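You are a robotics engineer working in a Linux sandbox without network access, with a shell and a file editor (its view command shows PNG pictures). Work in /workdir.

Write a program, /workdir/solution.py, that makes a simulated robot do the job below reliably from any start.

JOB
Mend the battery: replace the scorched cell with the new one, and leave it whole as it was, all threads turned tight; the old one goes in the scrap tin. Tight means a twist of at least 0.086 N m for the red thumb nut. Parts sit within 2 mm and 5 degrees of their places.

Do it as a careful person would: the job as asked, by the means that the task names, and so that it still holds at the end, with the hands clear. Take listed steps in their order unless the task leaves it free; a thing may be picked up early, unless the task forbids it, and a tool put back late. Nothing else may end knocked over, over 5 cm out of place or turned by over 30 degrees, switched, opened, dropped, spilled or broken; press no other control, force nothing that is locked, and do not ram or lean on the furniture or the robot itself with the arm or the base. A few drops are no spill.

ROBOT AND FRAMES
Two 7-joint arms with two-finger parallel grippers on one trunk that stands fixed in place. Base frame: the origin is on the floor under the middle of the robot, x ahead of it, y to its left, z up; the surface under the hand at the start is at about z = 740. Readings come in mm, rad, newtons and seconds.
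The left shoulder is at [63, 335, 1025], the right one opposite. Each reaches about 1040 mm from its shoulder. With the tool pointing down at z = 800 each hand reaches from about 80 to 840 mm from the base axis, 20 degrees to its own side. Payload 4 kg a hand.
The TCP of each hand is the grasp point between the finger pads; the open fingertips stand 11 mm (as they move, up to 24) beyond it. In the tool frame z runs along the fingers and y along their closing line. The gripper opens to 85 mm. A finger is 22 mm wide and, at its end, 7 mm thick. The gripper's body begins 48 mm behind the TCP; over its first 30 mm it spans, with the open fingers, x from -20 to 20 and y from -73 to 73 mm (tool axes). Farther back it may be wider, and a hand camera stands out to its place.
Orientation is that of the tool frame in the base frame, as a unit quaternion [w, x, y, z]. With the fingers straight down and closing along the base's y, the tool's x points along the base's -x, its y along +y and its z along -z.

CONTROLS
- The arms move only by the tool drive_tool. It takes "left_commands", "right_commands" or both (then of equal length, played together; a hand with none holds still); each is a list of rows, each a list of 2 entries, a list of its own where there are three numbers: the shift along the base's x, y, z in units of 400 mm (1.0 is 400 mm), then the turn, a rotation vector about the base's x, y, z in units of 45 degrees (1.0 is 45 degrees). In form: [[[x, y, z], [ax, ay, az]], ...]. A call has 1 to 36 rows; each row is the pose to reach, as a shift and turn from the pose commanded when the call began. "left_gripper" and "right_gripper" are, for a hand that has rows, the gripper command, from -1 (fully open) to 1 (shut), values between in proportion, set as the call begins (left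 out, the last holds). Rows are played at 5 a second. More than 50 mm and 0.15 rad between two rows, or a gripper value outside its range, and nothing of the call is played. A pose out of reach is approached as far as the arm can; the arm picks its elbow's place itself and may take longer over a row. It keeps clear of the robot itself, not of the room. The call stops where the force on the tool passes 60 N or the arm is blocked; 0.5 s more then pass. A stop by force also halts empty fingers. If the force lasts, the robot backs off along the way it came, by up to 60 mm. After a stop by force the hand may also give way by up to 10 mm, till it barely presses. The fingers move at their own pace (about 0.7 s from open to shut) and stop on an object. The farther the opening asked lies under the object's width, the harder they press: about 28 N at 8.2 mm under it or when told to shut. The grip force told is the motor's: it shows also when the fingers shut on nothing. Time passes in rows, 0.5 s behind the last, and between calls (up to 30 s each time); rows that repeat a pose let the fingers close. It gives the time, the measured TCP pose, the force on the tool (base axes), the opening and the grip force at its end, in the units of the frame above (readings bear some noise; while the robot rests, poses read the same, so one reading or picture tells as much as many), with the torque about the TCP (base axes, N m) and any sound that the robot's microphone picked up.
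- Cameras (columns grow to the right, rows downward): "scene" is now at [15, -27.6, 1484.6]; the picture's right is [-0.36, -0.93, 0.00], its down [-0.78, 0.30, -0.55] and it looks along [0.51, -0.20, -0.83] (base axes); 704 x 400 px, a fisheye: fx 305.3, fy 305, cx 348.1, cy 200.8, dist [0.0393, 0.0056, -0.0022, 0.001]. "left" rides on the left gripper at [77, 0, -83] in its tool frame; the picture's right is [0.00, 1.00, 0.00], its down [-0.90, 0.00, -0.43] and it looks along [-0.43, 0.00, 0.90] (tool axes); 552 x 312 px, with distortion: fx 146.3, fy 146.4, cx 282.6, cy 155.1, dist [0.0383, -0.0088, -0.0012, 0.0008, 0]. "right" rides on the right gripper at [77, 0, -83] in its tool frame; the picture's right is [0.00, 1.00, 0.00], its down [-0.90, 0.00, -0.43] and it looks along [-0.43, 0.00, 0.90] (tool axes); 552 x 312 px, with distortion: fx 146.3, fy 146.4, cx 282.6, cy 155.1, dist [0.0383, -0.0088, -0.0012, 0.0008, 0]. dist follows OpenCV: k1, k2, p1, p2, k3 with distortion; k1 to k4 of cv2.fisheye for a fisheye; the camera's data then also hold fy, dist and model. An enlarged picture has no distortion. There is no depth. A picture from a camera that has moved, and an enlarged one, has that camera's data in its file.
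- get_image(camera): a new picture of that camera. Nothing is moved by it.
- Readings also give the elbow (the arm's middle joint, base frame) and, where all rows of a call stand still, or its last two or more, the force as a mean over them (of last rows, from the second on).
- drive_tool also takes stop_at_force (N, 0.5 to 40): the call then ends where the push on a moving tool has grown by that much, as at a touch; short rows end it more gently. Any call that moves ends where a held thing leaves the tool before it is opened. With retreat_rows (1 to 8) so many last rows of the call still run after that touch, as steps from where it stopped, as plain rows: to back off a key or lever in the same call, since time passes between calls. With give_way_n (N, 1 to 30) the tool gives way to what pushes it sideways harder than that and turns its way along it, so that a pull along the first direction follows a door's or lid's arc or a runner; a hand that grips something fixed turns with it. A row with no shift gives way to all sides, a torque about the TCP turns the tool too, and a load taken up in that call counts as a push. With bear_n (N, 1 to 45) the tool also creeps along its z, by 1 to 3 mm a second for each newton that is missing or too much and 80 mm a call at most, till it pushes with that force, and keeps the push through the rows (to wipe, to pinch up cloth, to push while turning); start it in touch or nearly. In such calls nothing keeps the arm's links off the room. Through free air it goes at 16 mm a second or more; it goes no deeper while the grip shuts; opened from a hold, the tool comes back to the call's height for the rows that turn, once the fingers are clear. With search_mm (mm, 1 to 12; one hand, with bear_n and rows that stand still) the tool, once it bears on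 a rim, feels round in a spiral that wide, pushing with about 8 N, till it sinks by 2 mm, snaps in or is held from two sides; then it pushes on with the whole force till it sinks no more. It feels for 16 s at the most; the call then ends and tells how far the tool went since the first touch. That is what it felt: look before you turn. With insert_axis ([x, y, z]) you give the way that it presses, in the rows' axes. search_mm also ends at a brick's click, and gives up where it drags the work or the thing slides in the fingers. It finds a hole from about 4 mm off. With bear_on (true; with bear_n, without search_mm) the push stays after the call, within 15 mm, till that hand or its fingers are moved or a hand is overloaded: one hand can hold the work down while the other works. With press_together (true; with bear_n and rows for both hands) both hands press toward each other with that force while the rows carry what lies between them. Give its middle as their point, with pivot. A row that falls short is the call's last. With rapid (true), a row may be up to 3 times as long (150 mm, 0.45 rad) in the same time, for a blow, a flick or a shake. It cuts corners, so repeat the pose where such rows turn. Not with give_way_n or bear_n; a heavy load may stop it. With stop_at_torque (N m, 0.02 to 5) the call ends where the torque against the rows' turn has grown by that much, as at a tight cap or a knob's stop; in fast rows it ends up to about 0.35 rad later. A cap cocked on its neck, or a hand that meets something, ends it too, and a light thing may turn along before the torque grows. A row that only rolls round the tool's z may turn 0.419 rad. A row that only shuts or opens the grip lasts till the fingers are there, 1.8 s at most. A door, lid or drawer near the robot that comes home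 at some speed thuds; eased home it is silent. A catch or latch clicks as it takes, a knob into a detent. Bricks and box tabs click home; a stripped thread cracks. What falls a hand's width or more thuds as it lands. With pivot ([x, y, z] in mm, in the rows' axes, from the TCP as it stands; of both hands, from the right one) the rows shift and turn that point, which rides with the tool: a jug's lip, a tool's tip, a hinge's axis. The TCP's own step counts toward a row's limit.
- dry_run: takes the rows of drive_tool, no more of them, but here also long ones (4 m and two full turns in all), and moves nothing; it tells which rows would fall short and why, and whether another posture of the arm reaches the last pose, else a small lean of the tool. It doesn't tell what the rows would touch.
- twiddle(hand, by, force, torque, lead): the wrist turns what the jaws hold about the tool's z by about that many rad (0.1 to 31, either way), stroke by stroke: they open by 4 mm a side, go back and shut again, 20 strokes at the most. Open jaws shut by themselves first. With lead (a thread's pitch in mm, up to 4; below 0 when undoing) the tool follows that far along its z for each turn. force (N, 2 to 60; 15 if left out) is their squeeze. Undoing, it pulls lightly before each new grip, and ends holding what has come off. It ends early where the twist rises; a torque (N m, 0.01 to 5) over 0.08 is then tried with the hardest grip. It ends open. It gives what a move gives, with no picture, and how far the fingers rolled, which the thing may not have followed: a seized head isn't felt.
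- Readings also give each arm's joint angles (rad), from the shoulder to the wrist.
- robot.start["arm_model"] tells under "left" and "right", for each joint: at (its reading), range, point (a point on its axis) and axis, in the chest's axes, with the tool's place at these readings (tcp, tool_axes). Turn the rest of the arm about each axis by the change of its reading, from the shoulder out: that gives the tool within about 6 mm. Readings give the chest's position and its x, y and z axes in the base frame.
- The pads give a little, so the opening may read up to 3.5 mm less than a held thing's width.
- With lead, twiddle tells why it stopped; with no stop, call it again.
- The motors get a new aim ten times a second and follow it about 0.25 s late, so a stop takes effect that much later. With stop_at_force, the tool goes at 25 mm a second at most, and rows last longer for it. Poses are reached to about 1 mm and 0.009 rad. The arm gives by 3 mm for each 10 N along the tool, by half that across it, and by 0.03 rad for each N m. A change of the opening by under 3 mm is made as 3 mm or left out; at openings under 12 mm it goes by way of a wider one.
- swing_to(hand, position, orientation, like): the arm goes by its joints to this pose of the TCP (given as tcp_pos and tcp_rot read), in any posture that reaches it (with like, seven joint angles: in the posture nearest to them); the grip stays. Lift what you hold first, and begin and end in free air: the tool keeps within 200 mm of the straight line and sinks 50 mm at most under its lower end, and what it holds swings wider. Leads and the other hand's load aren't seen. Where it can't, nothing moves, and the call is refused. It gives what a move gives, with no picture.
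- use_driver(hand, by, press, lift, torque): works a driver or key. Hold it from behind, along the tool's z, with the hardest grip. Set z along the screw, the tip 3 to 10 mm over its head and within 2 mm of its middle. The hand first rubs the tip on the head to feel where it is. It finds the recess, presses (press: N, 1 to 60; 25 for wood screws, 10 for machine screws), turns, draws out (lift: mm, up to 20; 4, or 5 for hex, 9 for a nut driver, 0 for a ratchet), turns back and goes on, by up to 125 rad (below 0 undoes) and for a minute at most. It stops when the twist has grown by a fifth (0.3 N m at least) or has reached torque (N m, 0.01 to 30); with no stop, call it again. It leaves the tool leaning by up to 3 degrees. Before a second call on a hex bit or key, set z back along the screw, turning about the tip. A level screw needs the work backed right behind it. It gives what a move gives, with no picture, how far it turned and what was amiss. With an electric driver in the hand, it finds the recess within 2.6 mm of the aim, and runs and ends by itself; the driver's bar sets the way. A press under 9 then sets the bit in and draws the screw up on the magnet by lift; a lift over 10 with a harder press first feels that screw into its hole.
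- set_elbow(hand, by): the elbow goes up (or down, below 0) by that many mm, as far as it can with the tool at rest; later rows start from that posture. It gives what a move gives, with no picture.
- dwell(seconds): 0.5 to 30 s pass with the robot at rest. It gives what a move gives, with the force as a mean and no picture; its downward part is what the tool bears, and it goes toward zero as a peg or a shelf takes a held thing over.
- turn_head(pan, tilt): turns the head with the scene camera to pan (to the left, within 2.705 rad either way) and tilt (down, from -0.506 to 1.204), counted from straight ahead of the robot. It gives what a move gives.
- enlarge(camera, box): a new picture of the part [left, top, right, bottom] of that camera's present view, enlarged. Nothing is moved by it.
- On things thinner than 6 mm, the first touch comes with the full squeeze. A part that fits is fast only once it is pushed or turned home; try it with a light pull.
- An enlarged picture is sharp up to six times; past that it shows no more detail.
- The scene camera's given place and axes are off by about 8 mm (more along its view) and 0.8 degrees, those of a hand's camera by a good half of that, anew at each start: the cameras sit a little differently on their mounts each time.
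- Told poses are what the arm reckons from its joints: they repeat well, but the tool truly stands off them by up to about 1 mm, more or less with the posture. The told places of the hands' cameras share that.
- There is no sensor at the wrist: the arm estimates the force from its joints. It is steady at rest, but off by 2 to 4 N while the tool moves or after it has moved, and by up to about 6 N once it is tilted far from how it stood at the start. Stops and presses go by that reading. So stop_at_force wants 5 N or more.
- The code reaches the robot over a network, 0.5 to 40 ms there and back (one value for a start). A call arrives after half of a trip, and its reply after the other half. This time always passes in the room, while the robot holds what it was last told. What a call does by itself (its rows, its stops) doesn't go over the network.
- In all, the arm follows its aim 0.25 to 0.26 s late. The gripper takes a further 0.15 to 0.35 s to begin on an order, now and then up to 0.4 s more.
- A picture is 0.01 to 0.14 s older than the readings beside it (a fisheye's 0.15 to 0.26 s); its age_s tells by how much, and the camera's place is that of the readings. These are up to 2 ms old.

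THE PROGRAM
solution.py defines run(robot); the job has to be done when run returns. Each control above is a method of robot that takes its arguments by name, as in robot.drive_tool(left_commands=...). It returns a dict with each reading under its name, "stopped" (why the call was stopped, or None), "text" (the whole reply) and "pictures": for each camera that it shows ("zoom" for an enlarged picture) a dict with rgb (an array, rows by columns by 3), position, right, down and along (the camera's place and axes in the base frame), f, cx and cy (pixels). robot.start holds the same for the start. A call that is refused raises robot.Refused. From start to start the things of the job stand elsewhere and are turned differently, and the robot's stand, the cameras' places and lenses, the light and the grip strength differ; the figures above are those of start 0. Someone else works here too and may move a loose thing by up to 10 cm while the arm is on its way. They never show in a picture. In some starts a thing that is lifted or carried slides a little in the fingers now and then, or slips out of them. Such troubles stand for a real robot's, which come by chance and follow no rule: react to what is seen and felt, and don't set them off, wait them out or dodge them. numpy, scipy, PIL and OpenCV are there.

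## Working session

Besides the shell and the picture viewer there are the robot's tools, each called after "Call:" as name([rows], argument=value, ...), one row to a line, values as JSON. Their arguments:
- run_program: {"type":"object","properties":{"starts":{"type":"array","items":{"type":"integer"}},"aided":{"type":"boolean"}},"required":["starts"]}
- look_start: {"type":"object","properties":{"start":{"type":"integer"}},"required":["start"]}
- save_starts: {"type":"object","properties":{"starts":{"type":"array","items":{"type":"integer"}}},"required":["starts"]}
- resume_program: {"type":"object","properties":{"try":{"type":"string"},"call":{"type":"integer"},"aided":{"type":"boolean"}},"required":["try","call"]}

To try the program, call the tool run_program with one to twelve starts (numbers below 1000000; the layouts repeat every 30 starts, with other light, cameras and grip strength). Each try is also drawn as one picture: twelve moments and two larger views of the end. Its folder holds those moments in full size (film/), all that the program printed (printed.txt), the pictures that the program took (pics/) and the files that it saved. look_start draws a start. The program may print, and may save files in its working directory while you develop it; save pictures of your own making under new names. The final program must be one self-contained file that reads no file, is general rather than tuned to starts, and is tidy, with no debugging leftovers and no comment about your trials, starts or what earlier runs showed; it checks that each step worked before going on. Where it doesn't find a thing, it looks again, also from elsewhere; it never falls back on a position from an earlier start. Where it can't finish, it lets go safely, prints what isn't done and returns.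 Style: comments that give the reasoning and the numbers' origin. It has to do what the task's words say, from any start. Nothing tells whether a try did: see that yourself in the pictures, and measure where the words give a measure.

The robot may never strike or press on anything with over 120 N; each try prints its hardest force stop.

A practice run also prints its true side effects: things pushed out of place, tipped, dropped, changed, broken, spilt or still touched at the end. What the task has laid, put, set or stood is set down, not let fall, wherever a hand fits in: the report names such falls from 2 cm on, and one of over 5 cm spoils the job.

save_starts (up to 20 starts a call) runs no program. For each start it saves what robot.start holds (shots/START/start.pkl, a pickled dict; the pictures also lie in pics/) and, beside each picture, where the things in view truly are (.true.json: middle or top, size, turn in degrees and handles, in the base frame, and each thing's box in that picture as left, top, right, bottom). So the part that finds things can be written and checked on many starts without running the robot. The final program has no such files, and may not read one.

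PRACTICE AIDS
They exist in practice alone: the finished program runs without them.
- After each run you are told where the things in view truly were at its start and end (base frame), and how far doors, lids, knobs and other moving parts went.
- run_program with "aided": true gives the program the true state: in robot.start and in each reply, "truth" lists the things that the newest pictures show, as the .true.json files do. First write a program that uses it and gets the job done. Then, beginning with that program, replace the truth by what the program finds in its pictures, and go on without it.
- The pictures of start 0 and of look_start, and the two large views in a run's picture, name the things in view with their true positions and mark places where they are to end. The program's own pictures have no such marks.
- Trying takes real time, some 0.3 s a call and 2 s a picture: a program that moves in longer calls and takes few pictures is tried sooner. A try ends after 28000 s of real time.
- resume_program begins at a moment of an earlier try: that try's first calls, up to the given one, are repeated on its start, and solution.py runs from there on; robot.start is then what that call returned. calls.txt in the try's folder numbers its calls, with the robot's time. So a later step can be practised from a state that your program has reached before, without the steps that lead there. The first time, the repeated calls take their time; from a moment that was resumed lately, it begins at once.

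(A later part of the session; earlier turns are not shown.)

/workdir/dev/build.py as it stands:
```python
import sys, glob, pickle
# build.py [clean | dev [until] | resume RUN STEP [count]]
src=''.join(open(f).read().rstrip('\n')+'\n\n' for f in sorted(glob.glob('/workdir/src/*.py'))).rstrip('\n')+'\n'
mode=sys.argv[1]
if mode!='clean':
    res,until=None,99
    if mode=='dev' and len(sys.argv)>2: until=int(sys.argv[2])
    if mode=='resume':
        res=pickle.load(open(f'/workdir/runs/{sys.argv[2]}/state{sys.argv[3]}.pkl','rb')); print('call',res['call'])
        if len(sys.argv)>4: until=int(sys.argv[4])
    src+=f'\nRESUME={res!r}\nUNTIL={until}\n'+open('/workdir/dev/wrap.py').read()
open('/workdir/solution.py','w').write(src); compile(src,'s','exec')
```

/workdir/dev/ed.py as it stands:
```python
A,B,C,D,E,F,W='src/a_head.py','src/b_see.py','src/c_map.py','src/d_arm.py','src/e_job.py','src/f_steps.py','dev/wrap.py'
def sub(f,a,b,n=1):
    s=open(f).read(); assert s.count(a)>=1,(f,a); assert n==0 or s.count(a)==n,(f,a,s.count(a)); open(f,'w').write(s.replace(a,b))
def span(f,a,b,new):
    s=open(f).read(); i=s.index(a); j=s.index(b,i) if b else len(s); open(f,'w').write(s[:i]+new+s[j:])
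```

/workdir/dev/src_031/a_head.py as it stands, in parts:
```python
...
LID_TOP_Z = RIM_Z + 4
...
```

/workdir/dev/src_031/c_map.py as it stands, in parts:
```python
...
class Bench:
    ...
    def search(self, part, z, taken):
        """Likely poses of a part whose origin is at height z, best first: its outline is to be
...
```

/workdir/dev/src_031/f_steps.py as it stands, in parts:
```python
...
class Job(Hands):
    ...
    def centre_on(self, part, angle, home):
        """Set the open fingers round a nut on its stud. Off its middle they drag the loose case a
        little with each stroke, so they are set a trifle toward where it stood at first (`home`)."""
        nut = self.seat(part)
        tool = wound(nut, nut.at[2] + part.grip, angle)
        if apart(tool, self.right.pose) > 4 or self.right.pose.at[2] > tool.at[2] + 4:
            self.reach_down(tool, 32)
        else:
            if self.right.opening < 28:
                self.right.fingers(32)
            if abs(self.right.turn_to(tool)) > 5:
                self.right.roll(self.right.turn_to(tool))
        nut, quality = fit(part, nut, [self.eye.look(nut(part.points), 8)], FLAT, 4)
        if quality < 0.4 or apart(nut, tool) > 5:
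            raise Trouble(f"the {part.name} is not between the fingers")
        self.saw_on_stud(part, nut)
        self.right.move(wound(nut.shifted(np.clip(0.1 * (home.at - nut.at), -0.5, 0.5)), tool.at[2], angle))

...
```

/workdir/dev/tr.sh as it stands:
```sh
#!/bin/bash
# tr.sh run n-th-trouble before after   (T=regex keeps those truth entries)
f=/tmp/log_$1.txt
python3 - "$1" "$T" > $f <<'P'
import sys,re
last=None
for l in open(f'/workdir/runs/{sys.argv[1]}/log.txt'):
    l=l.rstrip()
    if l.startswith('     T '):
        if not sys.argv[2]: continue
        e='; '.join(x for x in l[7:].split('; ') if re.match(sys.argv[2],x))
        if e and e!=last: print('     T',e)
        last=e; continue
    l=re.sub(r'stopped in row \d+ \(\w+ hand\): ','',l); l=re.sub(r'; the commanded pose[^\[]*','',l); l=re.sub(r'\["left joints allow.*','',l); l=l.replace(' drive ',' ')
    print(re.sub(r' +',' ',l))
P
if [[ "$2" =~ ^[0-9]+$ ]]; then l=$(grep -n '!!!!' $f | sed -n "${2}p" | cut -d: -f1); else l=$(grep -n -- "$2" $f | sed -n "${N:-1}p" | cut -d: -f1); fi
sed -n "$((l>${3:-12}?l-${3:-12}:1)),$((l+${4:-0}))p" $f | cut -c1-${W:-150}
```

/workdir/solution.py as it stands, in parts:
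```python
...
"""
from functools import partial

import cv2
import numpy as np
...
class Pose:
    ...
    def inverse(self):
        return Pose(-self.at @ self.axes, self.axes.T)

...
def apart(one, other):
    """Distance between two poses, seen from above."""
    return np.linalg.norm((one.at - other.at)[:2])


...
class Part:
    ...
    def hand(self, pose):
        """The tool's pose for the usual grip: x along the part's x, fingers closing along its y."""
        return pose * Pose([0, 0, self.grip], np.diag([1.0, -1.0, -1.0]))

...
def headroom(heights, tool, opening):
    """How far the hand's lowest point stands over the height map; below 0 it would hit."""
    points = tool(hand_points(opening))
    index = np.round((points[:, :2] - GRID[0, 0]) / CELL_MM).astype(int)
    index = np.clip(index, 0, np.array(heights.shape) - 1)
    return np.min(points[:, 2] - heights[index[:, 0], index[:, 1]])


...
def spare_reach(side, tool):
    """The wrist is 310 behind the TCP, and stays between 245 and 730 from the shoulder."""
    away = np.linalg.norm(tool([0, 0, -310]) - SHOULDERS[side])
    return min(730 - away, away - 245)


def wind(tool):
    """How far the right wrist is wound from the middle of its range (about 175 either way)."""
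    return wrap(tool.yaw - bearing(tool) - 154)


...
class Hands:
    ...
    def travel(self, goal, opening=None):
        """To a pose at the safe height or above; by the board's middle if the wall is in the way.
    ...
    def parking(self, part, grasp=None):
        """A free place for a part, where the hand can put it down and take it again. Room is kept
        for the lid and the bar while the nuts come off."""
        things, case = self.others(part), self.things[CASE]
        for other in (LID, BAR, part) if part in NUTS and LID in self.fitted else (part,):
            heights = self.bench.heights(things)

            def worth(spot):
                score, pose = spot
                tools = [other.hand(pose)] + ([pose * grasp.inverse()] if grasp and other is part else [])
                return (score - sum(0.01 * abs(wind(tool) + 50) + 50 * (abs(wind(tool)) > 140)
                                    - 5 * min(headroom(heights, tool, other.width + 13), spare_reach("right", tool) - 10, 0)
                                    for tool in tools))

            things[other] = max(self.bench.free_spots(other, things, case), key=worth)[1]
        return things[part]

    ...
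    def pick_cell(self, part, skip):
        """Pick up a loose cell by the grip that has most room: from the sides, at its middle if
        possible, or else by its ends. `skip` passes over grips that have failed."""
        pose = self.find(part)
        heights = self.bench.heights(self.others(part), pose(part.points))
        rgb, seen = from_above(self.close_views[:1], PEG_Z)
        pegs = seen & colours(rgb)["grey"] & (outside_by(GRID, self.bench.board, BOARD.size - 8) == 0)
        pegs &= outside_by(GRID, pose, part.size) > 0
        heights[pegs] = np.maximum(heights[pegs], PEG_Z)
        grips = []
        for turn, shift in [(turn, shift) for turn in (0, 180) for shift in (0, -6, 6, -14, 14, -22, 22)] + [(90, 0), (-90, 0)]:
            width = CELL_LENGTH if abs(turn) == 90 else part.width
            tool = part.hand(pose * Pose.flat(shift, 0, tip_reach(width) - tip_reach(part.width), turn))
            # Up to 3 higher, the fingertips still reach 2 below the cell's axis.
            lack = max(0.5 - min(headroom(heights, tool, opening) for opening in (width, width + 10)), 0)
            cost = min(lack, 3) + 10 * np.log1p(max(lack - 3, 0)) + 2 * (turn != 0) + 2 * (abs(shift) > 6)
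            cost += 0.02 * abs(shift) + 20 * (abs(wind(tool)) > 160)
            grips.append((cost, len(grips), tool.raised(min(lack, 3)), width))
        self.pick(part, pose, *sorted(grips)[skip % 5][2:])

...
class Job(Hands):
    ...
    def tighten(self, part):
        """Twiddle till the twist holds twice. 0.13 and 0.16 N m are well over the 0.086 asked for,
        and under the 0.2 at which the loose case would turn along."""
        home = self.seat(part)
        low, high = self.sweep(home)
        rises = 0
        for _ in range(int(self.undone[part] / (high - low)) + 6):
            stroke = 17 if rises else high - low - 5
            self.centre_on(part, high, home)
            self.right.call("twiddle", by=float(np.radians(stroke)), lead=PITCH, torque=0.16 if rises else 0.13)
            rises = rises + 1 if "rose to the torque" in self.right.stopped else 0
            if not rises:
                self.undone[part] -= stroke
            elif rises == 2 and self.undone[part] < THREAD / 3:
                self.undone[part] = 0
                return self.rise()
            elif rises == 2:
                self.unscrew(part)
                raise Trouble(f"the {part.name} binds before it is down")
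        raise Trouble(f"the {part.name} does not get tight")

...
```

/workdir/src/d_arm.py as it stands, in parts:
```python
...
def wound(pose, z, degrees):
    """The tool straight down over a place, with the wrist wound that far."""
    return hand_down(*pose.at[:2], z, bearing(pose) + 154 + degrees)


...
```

```bash
cd /workdir && cat > dev/caseyaw.py <<'EOF'
import re,sys,glob
for f in sorted(glob.glob('/workdir/runs/%s/log.txt'%sys.argv[1])):
    out=[];y=None;pos=None
    for l in open(f):
        if l.startswith('====') and y is not None: out.append('%s:%d'%(l.split()[1],y-y0))
        m=re.search(r'T .*?case (-?\d+) (-?\d+) \d+ y(-?\d+)',l)
        if m:
            if y is None: y0=int(m.group(3)); p0=(int(m.group(1)),int(m.group(2)))
            y=int(m.group(3)); pos=(int(m.group(1)),int(m.group(2)))
    if y is not None: print(f.split('/')[-2],' '.join(out),'end',y-y0,(pos[0]-p0[0],pos[1]-p0[1]))
EOF
python3 dev/caseyaw.py '03[02]*'
```

```text
030_start62 0:0 1:0 2:0 3:0 4:1 5:1 6:1 7:1 8:1 9:1 10:1 11:0 12:-1 end -1 (-7, -16)
030_start64 0:0 1:0 2:0 3:2 4:-1 5:-1 6:-1 7:-1 8:-1 9:-1 9:-1 10:-1 11:-1 12:8 end 8 (-18, -6)
030_start65 0:0 1:0 2:0 3:-3 4:1 5:1 6:0 7:1 8:1 9:1 10:1 11:-2 12:-2 end -2 (8, -1)
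030_start71 0:0 1:0 2:0 3:0 4:1 5:1 6:1 7:1 8:1 9:1 10:1 11:-6 end 2 (80, -24)
030_start77 0:0 1:0 2:0 3:2 4:1 5:1 6:1 7:2 8:1 9:1 10:1 11:-1 12:-10 end -10 (-5, 3)
030_start78 0:0 1:0 2:0 3:0 4:0 5:0 6:0 7:0 8:0 8:0 9:0 10:0 11:-3 12:-2 end -2 (0, 16)
030_start82 0:0 1:0 2:0 3:-4 4:1 5:1 6:1 7:1 8:1 9:1 10:1 11:0 12:0 end 0 (17, 12)
030_start83 0:0 1:0 2:0 3:1 4:2 5:2 6:2 7:3 8:2 9:2 10:2 11:1 12:-3 end -3 (15, 3)
030_start85 0:0 1:0 2:0 3:2 4:1 5:1 6:1 7:1 8:1 9:1 10:1 11:-1 11:-1 11:-1 12:-1 end -1 (-12, 2)
030_start86 0:0 1:0 2:0 3:2 4:3 5:3 6:3 7:3 8:3 9:3 10:3 11:4 12:5 end 5 (-4, 2)
030_start87 0:0 1:0 2:0 3:-2 4:0 5:0 6:0 7:0 8:0 9:0 10:0 11:0 12:-3 end -3 (6, 17)
030_start88 0:0 1:0 2:0 3:6 4:3 5:3 6:3 7:2 8:3 9:3 10:3 11:4 12:1 end 1 (-17, 14)
032_start104 0:0 1:0 2:0 3:3 4:0 4:0 5:0 5:0 6:0 7:0 8:0 9:0 9:0 10:0 11:0 12:-22 end -22 (9, 7)
032_start118 0:0 1:0 2:0 3:0 4:3 4:3 5:3 6:3 7:2 8:2 9:3 9:3 10:3 11:-10 12:-16 end -16 (-7, 1)
032_start71 0:0 1:0 2:0 3:-1 4:0 4:0 5:0 6:0 7:0 8:0 9:0 9:0 10:0 11:-2 12:-2 end -2 (4, -6)
032_start91 0:0 1:0 2:0 3:1 4:0 4:0 5:0 6:0 7:0 8:0 9:0 9:0 10:0 11:0 12:0 end 0 (-7, 0)
032_start97 0:0 1:0 2:0 3:0 4:-1 4:-1 5:-1 5:-1 6:-1 7:-4 7:-4 8:-4 9:-4 9:-4 10:-4 11:-3 12:-7 end -7 (2, 12)
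032_start99 0:0 1:0 2:0 3:4 4:3 4:3 5:3 6:3 7:3 8:3 9:3 9:3 10:3 11:1 12:-3 end -3 (3, 8)
```

```bash
cd /workdir && T='case' W=190 dev/tr.sh 032_start104 '==== 11' 0 400 | awk '/> tighten/{f=1} f' | tail -42; echo; T='case' W=190 dev/tr.sh 032_start118 '==== 11' 32 0
```

```text
 591 1100s r 449.6 -566.2 815.6 y-166.9 t0.3 w32.8 F [ 0.8 -0.6 -0.4] j7 41 ey -478
     T case 433 -507 772 y-75 t0
 592 1110s r twidd 450.4 -565.4 815.4 y18.2 t0.3 w33.6 F [ 1.4 -0.2 0. ] j7 -96 ey -356 ['fingers rolled: 3.054', 'strokes: 2']
 593 1113s r 450.5 -565.2 815.6 y-166.6 t0.6 w33.6 F [ 0.6 -0.2 -1. ] j7 40 ey -473
 fit right nut [594] 449.1 -566.2 789.5 y-73.8 t0.0 d [ 0.1 -0.6 0. ] q0.88
 595 1114s r 448.8 -566.2 814.3 y-167.3 t0.4 w33.6 F [ 1.9 0.1 -1.3] j7 41 ey -478
 596 1124s r twidd 450.4 -566.3 814.3 y17.8 t0.3 w32.3 F [ 0.4 0.2 -1.8] j7 -97 ey -356 ['fingers rolled: 3.054', 'strokes: 2']
 597 1128s r 450.2 -566.1 813.9 y-166.9 t0.3 w32.3 F [ 0.5 0.2 -0.8] j7 40 ey -476
 fit right nut [598] 448.7 -566.4 789.2 y-74.0 t0.0 d [ 0.1 -0.4 0. ] q0.90
 599 1129s r 449.0 -566.2 815.0 y-167.0 t0.3 w32.3 F [ 1. -0.1 -1.3] j7 41 ey -477
 600 1138s r twidd 449.9 -566.2 814.9 y18.2 t0.4 w32.3 F [ 1.8 0.5 -0.8] j7 -96 ey -356 ['fingers rolled: 3.054', 'strokes: 2']
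 601 1142s r 449.7 -566.4 814.6 y-167.0 t0.3 w32.3 F [ 1.1 0.4 -0.9] j7 41 ey -478
 fit right nut [602] 448.8 -566.2 788.8 y-74.2 t0.0 d [-0.1 0.1 0. ] q0.88
 603 1143s r 449.6 -566.4 814.7 y-167.1 t0.4 w32.3 F [ 1. 0. -1.3] j7 41 ey -477
 604 1152s r twidd 449.1 -566.6 814.4 y18.1 t0.3 w32.8 F [ 0.3 -0.2 -0.3] j7 -96 ey -356 ['fingers rolled: 3.054', 'strokes: 2']
 605 1156s r 449.4 -566.8 814.9 y-166.7 t0.3 w32.8 F [ 2.1 0.8 -1. ] j7 41 ey -478
 fit right nut [606] 448.9 -566.5 788.4 y-74.2 t0.0 d [0.3 0.1 0. ] q0.92
 607 1157s r 449.1 -565.5 813.7 y-167.3 t0.3 w32.8 F [ 0.2 -0.2 -0.9] j7 40 ey -475
 608 1166s r twidd 449.8 -566.0 813.3 y17.8 t0.3 w32.8 F [ 0.2 0.7 -0.2] j7 -97 ey -355 ['fingers rolled: 3.054', 'strokes: 2']
 609 1170s r 449.3 -565.9 814.0 y-167.0 t0.2 w32.8 F [ 1. 0.2 -0.6] j7 41 ey -476
 fit right nut [610] 448.8 -566.0 788.0 y-74.2 t0.0 d [-0.5 0. 0. ] q0.87
 611 1171s r 449.4 -565.8 814.0 y-166.9 t0.2 w32.8 F [ 1. 0. -1.] j7 41 ey -476
     T case 432 -507 772 y-75 t0
 612 1180s r twidd 449.2 -566.1 813.1 y18.3 t0.4 w32.8 F [ 0.4 0.2 -0.3] j7 -96 ey -356 ['fingers rolled: 3.054', 'strokes: 2']
 613 1184s r 449.3 -565.3 813.7 y-166.8 t0.4 w32.8 F [ 0.8 0. -0.6] j7 40 ey -476
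 fit right nut [614] 448.2 -565.8 787.6 y-74.2 t0.0 d [-0.3 -0.5 0. ] q0.85
 615 1185s r 449.0 -565.6 812.9 y-166.9 t0.3 w32.8 F [ 0.3 -0.3 -1.2] j7 40 ey -477
     T case 452 -504 772 y-94 t0
 616 1203s r twidd 448.8 -565.0 812.1 y57.0 t0.2 w32.3 F [-0.6 -0.6 -0.7] j7 -65 ey -383 ['fingers rolled: 3.054', 'strokes: 3']
 617 1206s r 449.3 -564.6 811.7 y-166.7 t0.1 w32.3 F [ 0.2 -0.2 -0.3] j7 40 ey -477
 fit right nut [618] 448.0 -565.9 787.2 y-74.4 t0.0 d [ 0.1 -0.2 0. ] q0.93
 619 1208s r 448.2 -565.8 813.2 y-167.3 t0.1 w32.3 F [ 0.9 0.1 -2.1] j7 40 ey -477
     T case 452 -505 772 y-95 t0
 620 1222s r twidd 448.2 -565.8 813.2 y104.1 t0.3 w33.6 F [ 1.2 0.2 -1.7] j7 -28 ey -414 STOP the twist at the wrist rose to the torque asked for ['fingers rolled: 1.222', 'strokes: 3']
 621 1224s r 448.1 -566.1 813.0 y-166.9 t0.2 w33.6 F [ 0.3 -0.6 1.1] j7 41 ey -479
 fit right nut [622] 447.4 -566.1 787.2 y-74.5 t0.0 d [-0. -0.7 0. ] q0.88
 623 1225s r 448.3 -566.1 813.4 y-166.9 t0.3 w33.6 F [ 0.6 -0.3 0.9] j7 41 ey -479
     T case 452 -505 772 y-94 t0
 624 1236s r twidd 448.5 -566.2 813.6 y-169.0 t0.3 w32.3 F [ 1.2 0.4 -1.9] j7 39 ey -477 STOP the twist at the wrist rose to the torque asked for ['fingers rolled: 0.0', 'strokes: 2']
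 625 1237s r 448.5 -566.1 856.3 y-169.0 t0.3 w32.3 F [ 1.2 -0.8 -2.1] j7 39 ey -463
==== 12 take the hands clear attempt 0 call 625 t 1237.3
 626 1241s r 506.5 -480.1 1019.9 y90.1 t0.3 w85.1 F [ 1.6 0.8 -0.7] j7 -64 ey -353

 503 846s r twidd 432.6 -474.6 815.6 y28.3 t0.4 w32.6 F [-0.1 0.1 2. ] j7 -95 ey -303 ['fingers rolled: 3.054', 'strokes: 2']
 504 849s r 432.8 -474.8 815.1 y-156.8 t0.3 w32.6 F [-1.2 0.7 0.2] j7 38 ey -433
 fit left nut [505] 433.8 -474.6 789.2 y-96.8 t0.0 d [-0.9 -1. 0. ] q0.88
 506 850s r 433.7 -474.9 815.3 y-156.5 t0.3 w32.6 F [-1.7 0.9 0.6] j7 39 ey -434
 507 860s r twidd 432.8 -473.9 815.2 y28.6 t0.1 w32.6 F [-0.2 1. -0.5] j7 -95 ey -303 ['fingers rolled: 3.054', 'strokes: 2']
 508 863s r 433.7 -474.1 815.7 y-156.6 t0.5 w32.6 F [-0.5 0. 0.8] j7 38 ey -432
 fit left nut [509] 433.7 -474.5 788.8 y-96.3 t0.0 d [-0.1 -0.2 0. ] q0.82
 510 864s r 433.0 -474.9 814.1 y-156.9 t0.3 w32.6 F [ 0.4 -0.2 0. ] j7 39 ey -436
 511 874s r twidd 433.4 -474.3 813.8 y28.0 t0.2 w32.3 F [ 0. -0.8 -0.3] j7 -95 ey -304 ['fingers rolled: 3.054', 'strokes: 2']
 512 878s r 434.3 -474.4 813.9 y-156.5 t0.5 w32.3 F [-1. 0. 0.9] j7 38 ey -432
 fit left nut [513] 433.8 -474.8 788.4 y-96.2 t0.0 d [0.4 0.1 0. ] q0.77
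 514 879s r 432.9 -474.9 814.1 y-156.6 t0.2 w32.3 F [-1. -0.9 1.2] j7 39 ey -434
 515 888s r twidd 433.2 -474.1 813.9 y28.2 t0.2 w32.3 F [-1.3 0.3 0.7] j7 -95 ey -303 ['fingers rolled: 3.054', 'strokes: 2']
 516 892s r 433.5 -474.4 813.7 y-156.7 t0.3 w32.3 F [0.5 1.3 1.4] j7 38 ey -433
 fit left nut [517] 433.9 -474.5 788.0 y-96.3 t0.0 d [-0.3 0.1 0. ] q0.83
 518 893s r 433.6 -474.6 813.9 y-156.7 t0.2 w32.3 F [0.9 0. 0.8] j7 39 ey -435
 519 902s r twidd 432.4 -474.3 813.6 y28.4 t0.2 w32.3 F [ 0.3 -1.4 -0.1] j7 -94 ey -303 ['fingers rolled: 3.054', 'strokes: 2']
 520 906s r 432.4 -474.4 813.5 y-156.6 t0.3 w32.3 F [-0.9 0.1 0.2] j7 38 ey -433
 fit left nut [521] 433.6 -474.3 787.6 y-96.4 t0.0 d [-0.2 -0.3 0. ] q0.83
 522 907s r 433.3 -474.5 813.4 y-156.7 t0.3 w32.3 F [-1. 0.3 0.8] j7 38 ey -433
 523 916s r twidd 432.9 -474.3 813.3 y28.4 t0.2 w32.6 F [-2. 0.1 3. ] j7 -95 ey -302 ['fingers rolled: 3.054', 'strokes: 2']
 524 920s r 433.0 -474.3 813.5 y-156.5 t0.1 w32.6 F [0.4 0.1 0.8] j7 39 ey -434
 fit left nut [525] 434.1 -474.5 787.2 y-96.2 t0.0 d [0.2 0.5 0. ] q0.75
 526 921s r 432.9 -474.5 812.2 y-156.6 t0.1 w32.6 F [-0.6 -0.8 2.1] j7 38 ey -434
     T case 417 -536 772 y-106 t0
 527 938s r twidd 433.5 -475.0 812.5 y84.4 t0.2 w33.3 F [-1.4 0.7 1.4] j7 -51 ey -346 STOP the twist at the wrist rose to the torque asked for ['fingers rolled: 1.78', 'strokes: 3']
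 528 941s r 434.0 -474.8 812.4 y-156.5 t0.3 w33.3 F [-0.9 0.1 0.1] j7 38 ey -434
 fit left nut [529] 434.4 -476.7 787.2 y-96.4 t0.0 d [2.1 0.5 0. ] q0.82
 530 942s r 433.4 -476.6 813.5 y-157.2 t0.2 w33.3 F [0.8 1.2 0.2] j7 38 ey -435
     T case 414 -535 772 y-108 t0
 531 954s r twidd 433.4 -475.9 813.7 y-161.0 t0.2 w32.3 F [-0.6 -0.1 -0.3] j7 35 ey -432 STOP the twist at the wrist rose to the torque asked for ['fingers rolled: 0.017', 'strokes: 2']
 532 955s r 433.6 -476.0 856.3 y-161.0 t0.2 w32.3 F [0.1 0. 0.6] j7 36 ey -420
==== 11 screw on the right nut attempt 0 call 532 t 954.7
```

```bash
cd /workdir && cat > dev/tw.py <<'EOF'
import re,sys,glob,numpy as np
def wrap(a): return (a+180)%360-180
for f in sorted(glob.glob('/workdir/runs/%s/log.txt'%sys.argv[1])):
    rows=[];T=None;prevT=None;lastz=None
    for l in open(f):
        if l.startswith('     T '):
            T=[e.split() for e in l[7:].strip().split('; ') if e]
        m=re.match(r' *(\d+) \d+s r (\w+) (\S+) (\S+) (\S+) y(\S+)',l)
        if m:
            p=np.array([float(m.group(3)),float(m.group(4))]); z=float(m.group(5))
            def get(T,n):
                c=[e for e in T if e[0]==n]
                if not c: return np.nan
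                e=min(c,key=lambda e:np.hypot(float(e[1])-p[0],float(e[2])-p[1])); return float(e[4][1:])
            if m.group(2)=='twidd':
                r=re.search(r'rolled: (\S+?)\'.*strokes: (\d+)',l)
                dc=wrap(get(T,'case')-get(prevT,'case'))
                rows.append('r%.0f/%s n%.0f c%.0f dz%.1f%s'%(np.degrees(float(r.group(1))),r.group(2),-wrap(get(T,'nut')-get(prevT,'nut')-dc+90)+90,-dc,z-lastz,'*' if 'rose to' in l else '?' if 'STOP' in l else ''))
            prevT=T; lastz=z
        if l.startswith('====') and rows:
            k=next((i for i,r in enumerate(rows) if '*' in r),len(rows))
            print(f.split('/')[-2][-3:],' | '.join(rows[max(k-2,0):])); rows=[]
EOF
python3 dev/tw.py '03[02]*'
```

```text
t62 r175/2 n175 c-0 dz0.6 | r175/2 n175 c-0 dz-0.4 | r71/3 n78 c-0 dz0.1* | r1/2 n11 c-0 dz0.4*
t62 r175/2 n175 c-0 dz-0.2 | r175/2 n171 c1 dz-0.1 | r70/3 n85 c-1 dz-0.1* | r17/1 n0 c-0 dz0.0 | r2/2 n1 c-0 dz0.0* | r0/2 n4 c-0 dz0.4*
t64 r175/2 n175 c-0 dz-0.2 | r175/2 n175 c-0 dz-0.1 | r70/3 n85 c-0 dz-0.1* | r1/2 n5 c-0 dz0.1*
t64 r85/2 n85 c-0 dz-0.2 | r85/2 n84 c1 dz0.0 | r22/2 n38 c-0 dz0.0* | r1/2 n3 c-1 dz0.2*
t65 r175/2 n175 c-0 dz-0.3 | r175/2 n174 c-0 dz-0.2 | r70/3 n80 c-0 dz-0.1* | r2/2 n12 c-0 dz0.1*
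t65 r175/2 n173 c-0 dz-0.4 | r175/2 n175 c-0 dz-0.2 | r70/3 n85 c-0 dz-0.1* | r0/2 n0 c-0 dz0.2*
t71 r175/2 n175 c-0 dz-0.3 | r175/2 n174 c-0 dz-0.3 | r71/3 n82 c6 dz-0.1* | r1/2 n5 c-1 dz0.3*
t77 r175/2 n174 c-0 dz-0.3 | r175/2 n177 c-0 dz-0.2 | r70/3 n85 c1 dz-0.1* | r0/2 n4 c3 dz0.2*
t77 r175/2 n175 c-0 dz-0.1 | r175/2 n176 c-0 dz-0.2 | r70/3 n90 c4 dz-0.2* | r0/2 n2 c3 dz0.3*
t78 r175/2 n175 c1 dz-0.4 | r175/2 n175 c-0 dz-0.5 | r71/3 n85 c-0 dz0.2* | r2/2 n5 c-1 dz0.1*
t78 r175/2 n175 c-0 dz-0.2 | r175/2 n176 c-0 dz-0.2 | r70/3 n79 c-0 dz0.0* | r0/2 n5 c-1 dz-0.5*
t82 r175/2 n175 c-0 dz-0.5 | r175/2 n174 c1 dz-0.5 | r71/3 n80 c-0 dz0.1* | r1/2 n10 c-0 dz0.2*
t82 r175/2 n175 c-0 dz-0.5 | r175/2 n175 c-0 dz0.6 | r69/3 n77 c-0 dz0.0* | r2/2 n9 c-0 dz0.0*
t83 r175/2 n175 c-0 dz-0.7 | r175/2 n174 c-0 dz-0.5 | r70/3 n86 c-0 dz0.1* | r1/2 n4 c-0 dz0.3*
t83 r175/2 n175 c-0 dz-0.6 | r175/2 n174 c-0 dz-0.6 | r70/3 n75 c2 dz-0.3* | r17/1 n1 c-0 dz0.1 | r2/2 n-4 c-1 dz-0.7* | r6/2 n1 c3 dz-0.3*
t85 r175/2 n175 c-0 dz0.0 | r175/2 n174 c-0 dz-0.3 | r70/3 n78 c-0 dz0.1* | r1/2 n10 c-0 dz0.2*
t85 r175/2 n175 c-0 dz-0.2 | r175/2 n175 c-0 dz-0.2 | r71/3 n82 c-0 dz0.4* | r2/2 n6 c-0 dz0.0*
t86 r175/2 n176 c-1 dz-1.0 | r175/2 n175 c-0 dz-0.4 | r70/3 n82 c1 dz0.2* | r1/2 n2 c-0 dz0.2*
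t86 r175/2 n176 c-1 dz-0.4 | r175/2 n175 c-0 dz-0.3 | r70/3 n76 c1 dz-0.1* | r2/2 n11 c-1 dz-0.1*
t87 r175/2 n175 c-0 dz-0.5 | r175/2 n175 c-0 dz-0.5 | r71/3 n85 c-0 dz0.1* | r2/2 n3 c-0 dz0.0*
t87 r175/2 n176 c-1 dz-0.5 | r175/2 n174 c1 dz-0.3 | r70/3 n82 c-0 dz0.0* | r1/2 n3 c-0 dz0.2*
t88 r175/2 n178 c-1 dz-0.2 | r175/2 n175 c-0 dz0.0 | r70/3 n80 c-0 dz-0.1* | r1/2 n3 c-0 dz0.1*
t88 r175/2 n175 c-0 dz-0.3 | r175/2 n174 c1 dz-0.2 | r70/3 n87 c-0 dz-0.4* | r1/2 n8 c-0 dz0.1*
104 r175/2 n175 c-0 dz-0.7 | r175/2 n175 c-0 dz-0.6 | r70/3 n81 c-0 dz0.2* | r2/2 n4 c-0 dz0.1*
104 r175/2 n175 c-0 dz-0.9 | r175/3 n173 c19 dz-0.8 | r70/3 n95 c1 dz0.0* | r0/2 n5 c-1 dz0.2*
118 r175/2 n176 c-0 dz-0.3 | r175/2 n175 c-0 dz-0.1 | r102/3 n93 c10 dz0.3* | r1/2 n4 c2 dz0.2*
118 r175/2 n174 c-0 dz-0.2 | r175/2 n175 c-0 dz-0.2 | r70/3 n92 c1 dz0.4* | r1/2 n4 c4 dz0.4*
t71 r175/2 n175 c-0 dz-0.5 | r175/2 n174 c-0 dz-0.6 | r70/3 n81 c-0 dz-0.1* | r1/2 n10 c-0 dz0.2*
t71 r175/2 n175 c-0 dz-0.7 | r175/2 n176 c-0 dz-0.9 | r70/3 n75 c-0 dz-0.4* | r1/2 n13 c-0 dz0.0*
t91 r175/2 n175 c-0 dz-0.3 | r175/2 n175 c-0 dz-0.4 | r70/3 n78 c-0 dz0.1* | r0/2 n8 c-0 dz0.2*
t91 r175/2 n175 c-0 dz-0.1 | r175/2 n175 c-0 dz0.0 | r70/3 n84 c-0 dz0.0* | r1/2 n6 c-1 dz0.0*
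t97 r175/2 n175 c-0 dz-0.3 | r175/2 n175 c-0 dz-0.3 | r70/3 n75 c-0 dz0.1* | r1/2 n11 c-0 dz0.1*
t97 r175/2 n175 c-0 dz0.0 | r175/2 n172 c-0 dz-0.4 | r71/3 n85 c1 dz-0.3* | r1/2 n8 c-1 dz0.3*
t99 r175/2 n175 c-0 dz-0.7 | r175/2 n173 c1 dz-0.5 | r70/3 n77 c-0 dz-0.1* | r1/2 n9 c-0 dz0.2*
t99 r175/2 n175 c-0 dz-0.8 | r175/2 n174 c-0 dz0.5 | r71/3 n87 c-0 dz0.1* | r2/2 n6 c-0 dz0.3*
```

```bash
cd /workdir && cat > dev/tw2.py <<'EOF'
import re,sys,glob,numpy as np
def wrap(a): return (a+180)%360-180
R=[]
for f in sorted(glob.glob('/workdir/runs/0[23]*/log.txt')):
    if int(f.split('/')[-2][:3])<26: continue
    T=None;prevT=None;lastz=None
    for l in open(f):
        if l.startswith('     T '): T=[e.split() for e in l[7:].strip().split('; ') if e]
        m=re.match(r' *(\d+) \d+s r (\w+) (\S+) (\S+) (\S+) y(\S+)',l)
        if m:
            z=float(m.group(5))
            g=lambda T: next((float(e[4][1:]) for e in T or [] if e[0]=='case'),np.nan)
            if m.group(2)=='twidd': R.append((min(z,lastz),wrap(g(T)-g(prevT)),'rose to' in l,f.split('/')[-2],m.group(1)))
            prevT=T; lastz=z
for lo in np.arange(811,818,0.5):
  for st in (False,True):
    S=[abs(r[1]) for r in R if lo<=r[0]<lo+.5 and r[2]==st and r[1]==r[1]]
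    if S: print(lo,st,len(S),'mean %.1f'%np.mean(S),sorted(S)[-5:])
print([r for r in R if abs(r[1])>4])
EOF
python3 dev/tw2.py
```

```text
811.5 False 1 mean 0.0 [0.0]
812.0 False 9 mean 2.4 [0.0, 1.0, 1.0, 1.0, 19.0]
812.0 True 24 mean 1.1 [1.0, 3.0, 3.0, 4.0, 10.0]
812.5 False 35 mean 0.2 [1.0, 1.0, 1.0, 1.0, 1.0]
812.5 True 58 mean 0.6 [1.0, 3.0, 5.0, 5.0, 8.0]
813.0 False 65 mean 0.2 [1.0, 1.0, 1.0, 1.0, 1.0]
813.0 True 33 mean 0.4 [1.0, 1.0, 1.0, 2.0, 4.0]
813.5 False 86 mean 0.1 [1.0, 1.0, 1.0, 1.0, 1.0]
813.5 True 11 mean 1.1 [0.0, 1.0, 2.0, 3.0, 6.0]
814.0 False 84 mean 0.2 [1.0, 1.0, 1.0, 1.0, 1.0]
814.5 False 64 mean 0.2 [1.0, 1.0, 1.0, 1.0, 1.0]
815.0 False 95 mean 0.2 [1.0, 1.0, 1.0, 1.0, 1.0]
815.5 False 79 mean 0.2 [1.0, 1.0, 1.0, 1.0, 1.0]
816.0 False 74 mean 0.2 [1.0, 1.0, 1.0, 1.0, 1.0]
816.5 False 63 mean 0.2 [1.0, 1.0, 1.0, 1.0, 2.0]
817.0 False 35 mean 0.2 [1.0, 1.0, 1.0, 1.0, 1.0]
817.5 False 6 mean 0.0 [0.0, 0.0, 0.0, 0.0, 0.0]
[(812.7, -8.0, True, '026_start19', '530'), (812.7, -5.0, True, '026_start20', '537'), (812.7, -5.0, True, '029_start7', '555'), (813.5, -6.0, True, '030_start71', '458'), (812.1, -19.0, False, '032_start104', '616'), (812.2, -10.0, True, '032_start118', '527')]
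```

```bash
cd /workdir && ls runs/030_start71 | head -30; cat runs/030_start71/printed.txt; python3 - <<'EOF'
exec(open('dev/ed.py').read())
sub(F,"""        tool = wound(nut, nut.at[2] + part.grip, angle)
""","""        # Low on the stud the fingertips stay 3.5 over the lid, whose end they would catch and turn.
        tool = wound(nut, max(nut.at[2], LID_TOP_Z + 2.5) + part.grip, angle)
""")
EOF
grep -n "def centre_on" -A24 src/f_steps.py
```

```text
calls.txt
film
film.png
fits.pkl
log.txt
pics
printed.txt
solution.py
state0.pkl
state1.pkl
state10.pkl
state11.pkl
state2.pkl
state3.pkl
state4.pkl
state5.pkl
state6.pkl
state7.pkl
state8.pkl
state9.pkl
screw on the right nut: the case has moved
screw on the right nut: it slipped out of the fingers
screw on the right nut: the right nut is no longer where it was seen
screw on the right nut: it slipped out of the fingers
screw on the right nut: the right hand did not arrive: it is held up or out of reach
let go: it slipped out of the fingers
let go: it slipped out of the fingers
let go: the right hand did not arrive: it is held up or out of reach
let go: the right hand did not arrive: it is held up or out of reach
let go: the right hand did not arrive: it is held up or out of reach
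Not done: screw on the right nut; take the hands clear
67:    def centre_on(self, part, angle, home):
68-        """Set the open fingers round a nut on its stud. Off its middle they drag the loose case a
69-        little with each stroke, so they are set a trifle toward where it stood at first (`home`)."""
70-        nut = self.seat(part)
71-        # Low on the stud the fingertips stay 3.5 over the lid, whose end they would catch and turn.
72-        tool = wound(nut, max(nut.at[2], LID_TOP_Z + 2.5) + part.grip, angle)
73-        if apart(tool, self.right.pose) > 4 or self.right.pose.at[2] > tool.at[2] + 4:
74-            self.reach_down(tool, 32)
75-        else:
76-            if self.right.opening < 28:
77-                self.right.fingers(32)
78-            if abs(self.right.turn_to(tool)) > 5:
79-                self.right.roll(self.right.turn_to(tool))
80-        nut, quality = fit(part, nut, [self.eye.look(nut(part.points), 8)], FLAT, 4)
81-        if quality < 0.4 or apart(nut, tool) > 5:
82-            raise Trouble(f"the {part.name} is not between the fingers")
83-        self.saw_on_stud(part, nut)
84-        self.right.move(wound(nut.shifted(np.clip(0.1 * (home.at - nut.at), -0.5, 0.5)), tool.at[2], angle))
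85-
86-    def undo(self, part, degrees):
87-        """Undo a nut by strokes of the wrist, that far from tight, and grip it."""
88-        home = self.seat(part)
89-        low, high = self.sweep(home)
90-        if self.undone[part] >= degrees:
91-            self.centre_on(part, high, home)
```

```bash
cd /workdir && python3 - <<'EOF'
exec(open('dev/ed.py').read())
sub(F,"0.13 and 0.16 N m","0.13 and 0.15 N m")
sub(F,"torque=0.16 if rises","torque=0.15 if rises")
EOF
awk 'length>120{print FILENAME": "FNR": "length": "$0}' src/*.py; python3 dev/build.py clean; python3 -m pyflakes solution.py 2>&1 | head; python3 -m pycodestyle --max-line-length=120 solution.py 2>&1 | head
```

```text
src/e_job.py: 138: 121:                 self.travel(min(sides, key=lambda side: (spare_reach("right", side) < 0, apart(side, self.bench.board))))
src/e_job.py: 253: 124:                                     - 5 * min(headroom(heights, tool, other.width + 13), spare_reach("right", tool) - 10, 0)
src/e_job.py: 288: 128:         for turn, shift in [(turn, shift) for turn in (0, 180) for shift in (0, -6, 6, -14, 14, -22, 22)] + [(90, 0), (-90, 0)]:
python3.13: No module named pyflakes
python3.13: No module named pycodestyle
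```

```bash
cd /workdir && python3 - <<'EOF'
exec(open('dev/ed.py').read())
sub(E,"""                self.travel(min(sides, key=lambda side: (spare_reach("right", side) < 0, apart(side, self.bench.board))))
""","""                self.travel(min(sides, key=lambda to: (spare_reach("right", to) < 0, apart(to, self.bench.board))))
""")
span(E,"            def worth(spot):","            things[other] = max(","""            def worth(spot):
                score, pose = spot
                for tool in [other.hand(pose)] + ([pose * grasp.inverse()] if grasp and other is part else []):
                    score -= 0.01 * abs(wind(tool) + 50) + 50 * (abs(wind(tool)) > 140)
                    score += 5 * min(headroom(heights, tool, other.width + 13), spare_reach("right", tool) - 10, 0)
                return score

""")
sub(E,"""        grips = []
        for turn, shift in [(turn, shift) for turn in (0, 180) for shift in (0, -6, 6, -14, 14, -22, 22)] + [(90, 0), (-90, 0)]:
""","""        grips = []
        for turn, shift in [*product((0, 180), (0, -6, 6, -14, 14, -22, 22)), (90, 0), (-90, 0)]:
""")
sub(A,"from functools import partial\n","from functools import partial\nfrom itertools import product\n")
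EOF
awk 'length>120{print FILENAME": "FNR": "length": "$0}' src/*.py; python3 dev/build.py clean; python3 - <<'EOF'
import ast,re
s=open('/workdir/solution.py').read()
t=ast.parse(s)
names=set()
for n in ast.walk(t):
    if isinstance(n,(ast.FunctionDef,ast.ClassDef)): names.add(n.name)
    if isinstance(n,ast.Name) and isinstance(n.ctx,ast.Store): names.add(n.id)
    if isinstance(n,ast.Attribute) and isinstance(n.ctx,ast.Store): names.add(n.attr)
print([n for n in names if len(re.findall(r'\b'+n+r'\b',s))<2])
print(len(s.splitlines()))
EOF
python3 dev/build.py dev
```

```text
['__call__', '__mul__']
1432
```

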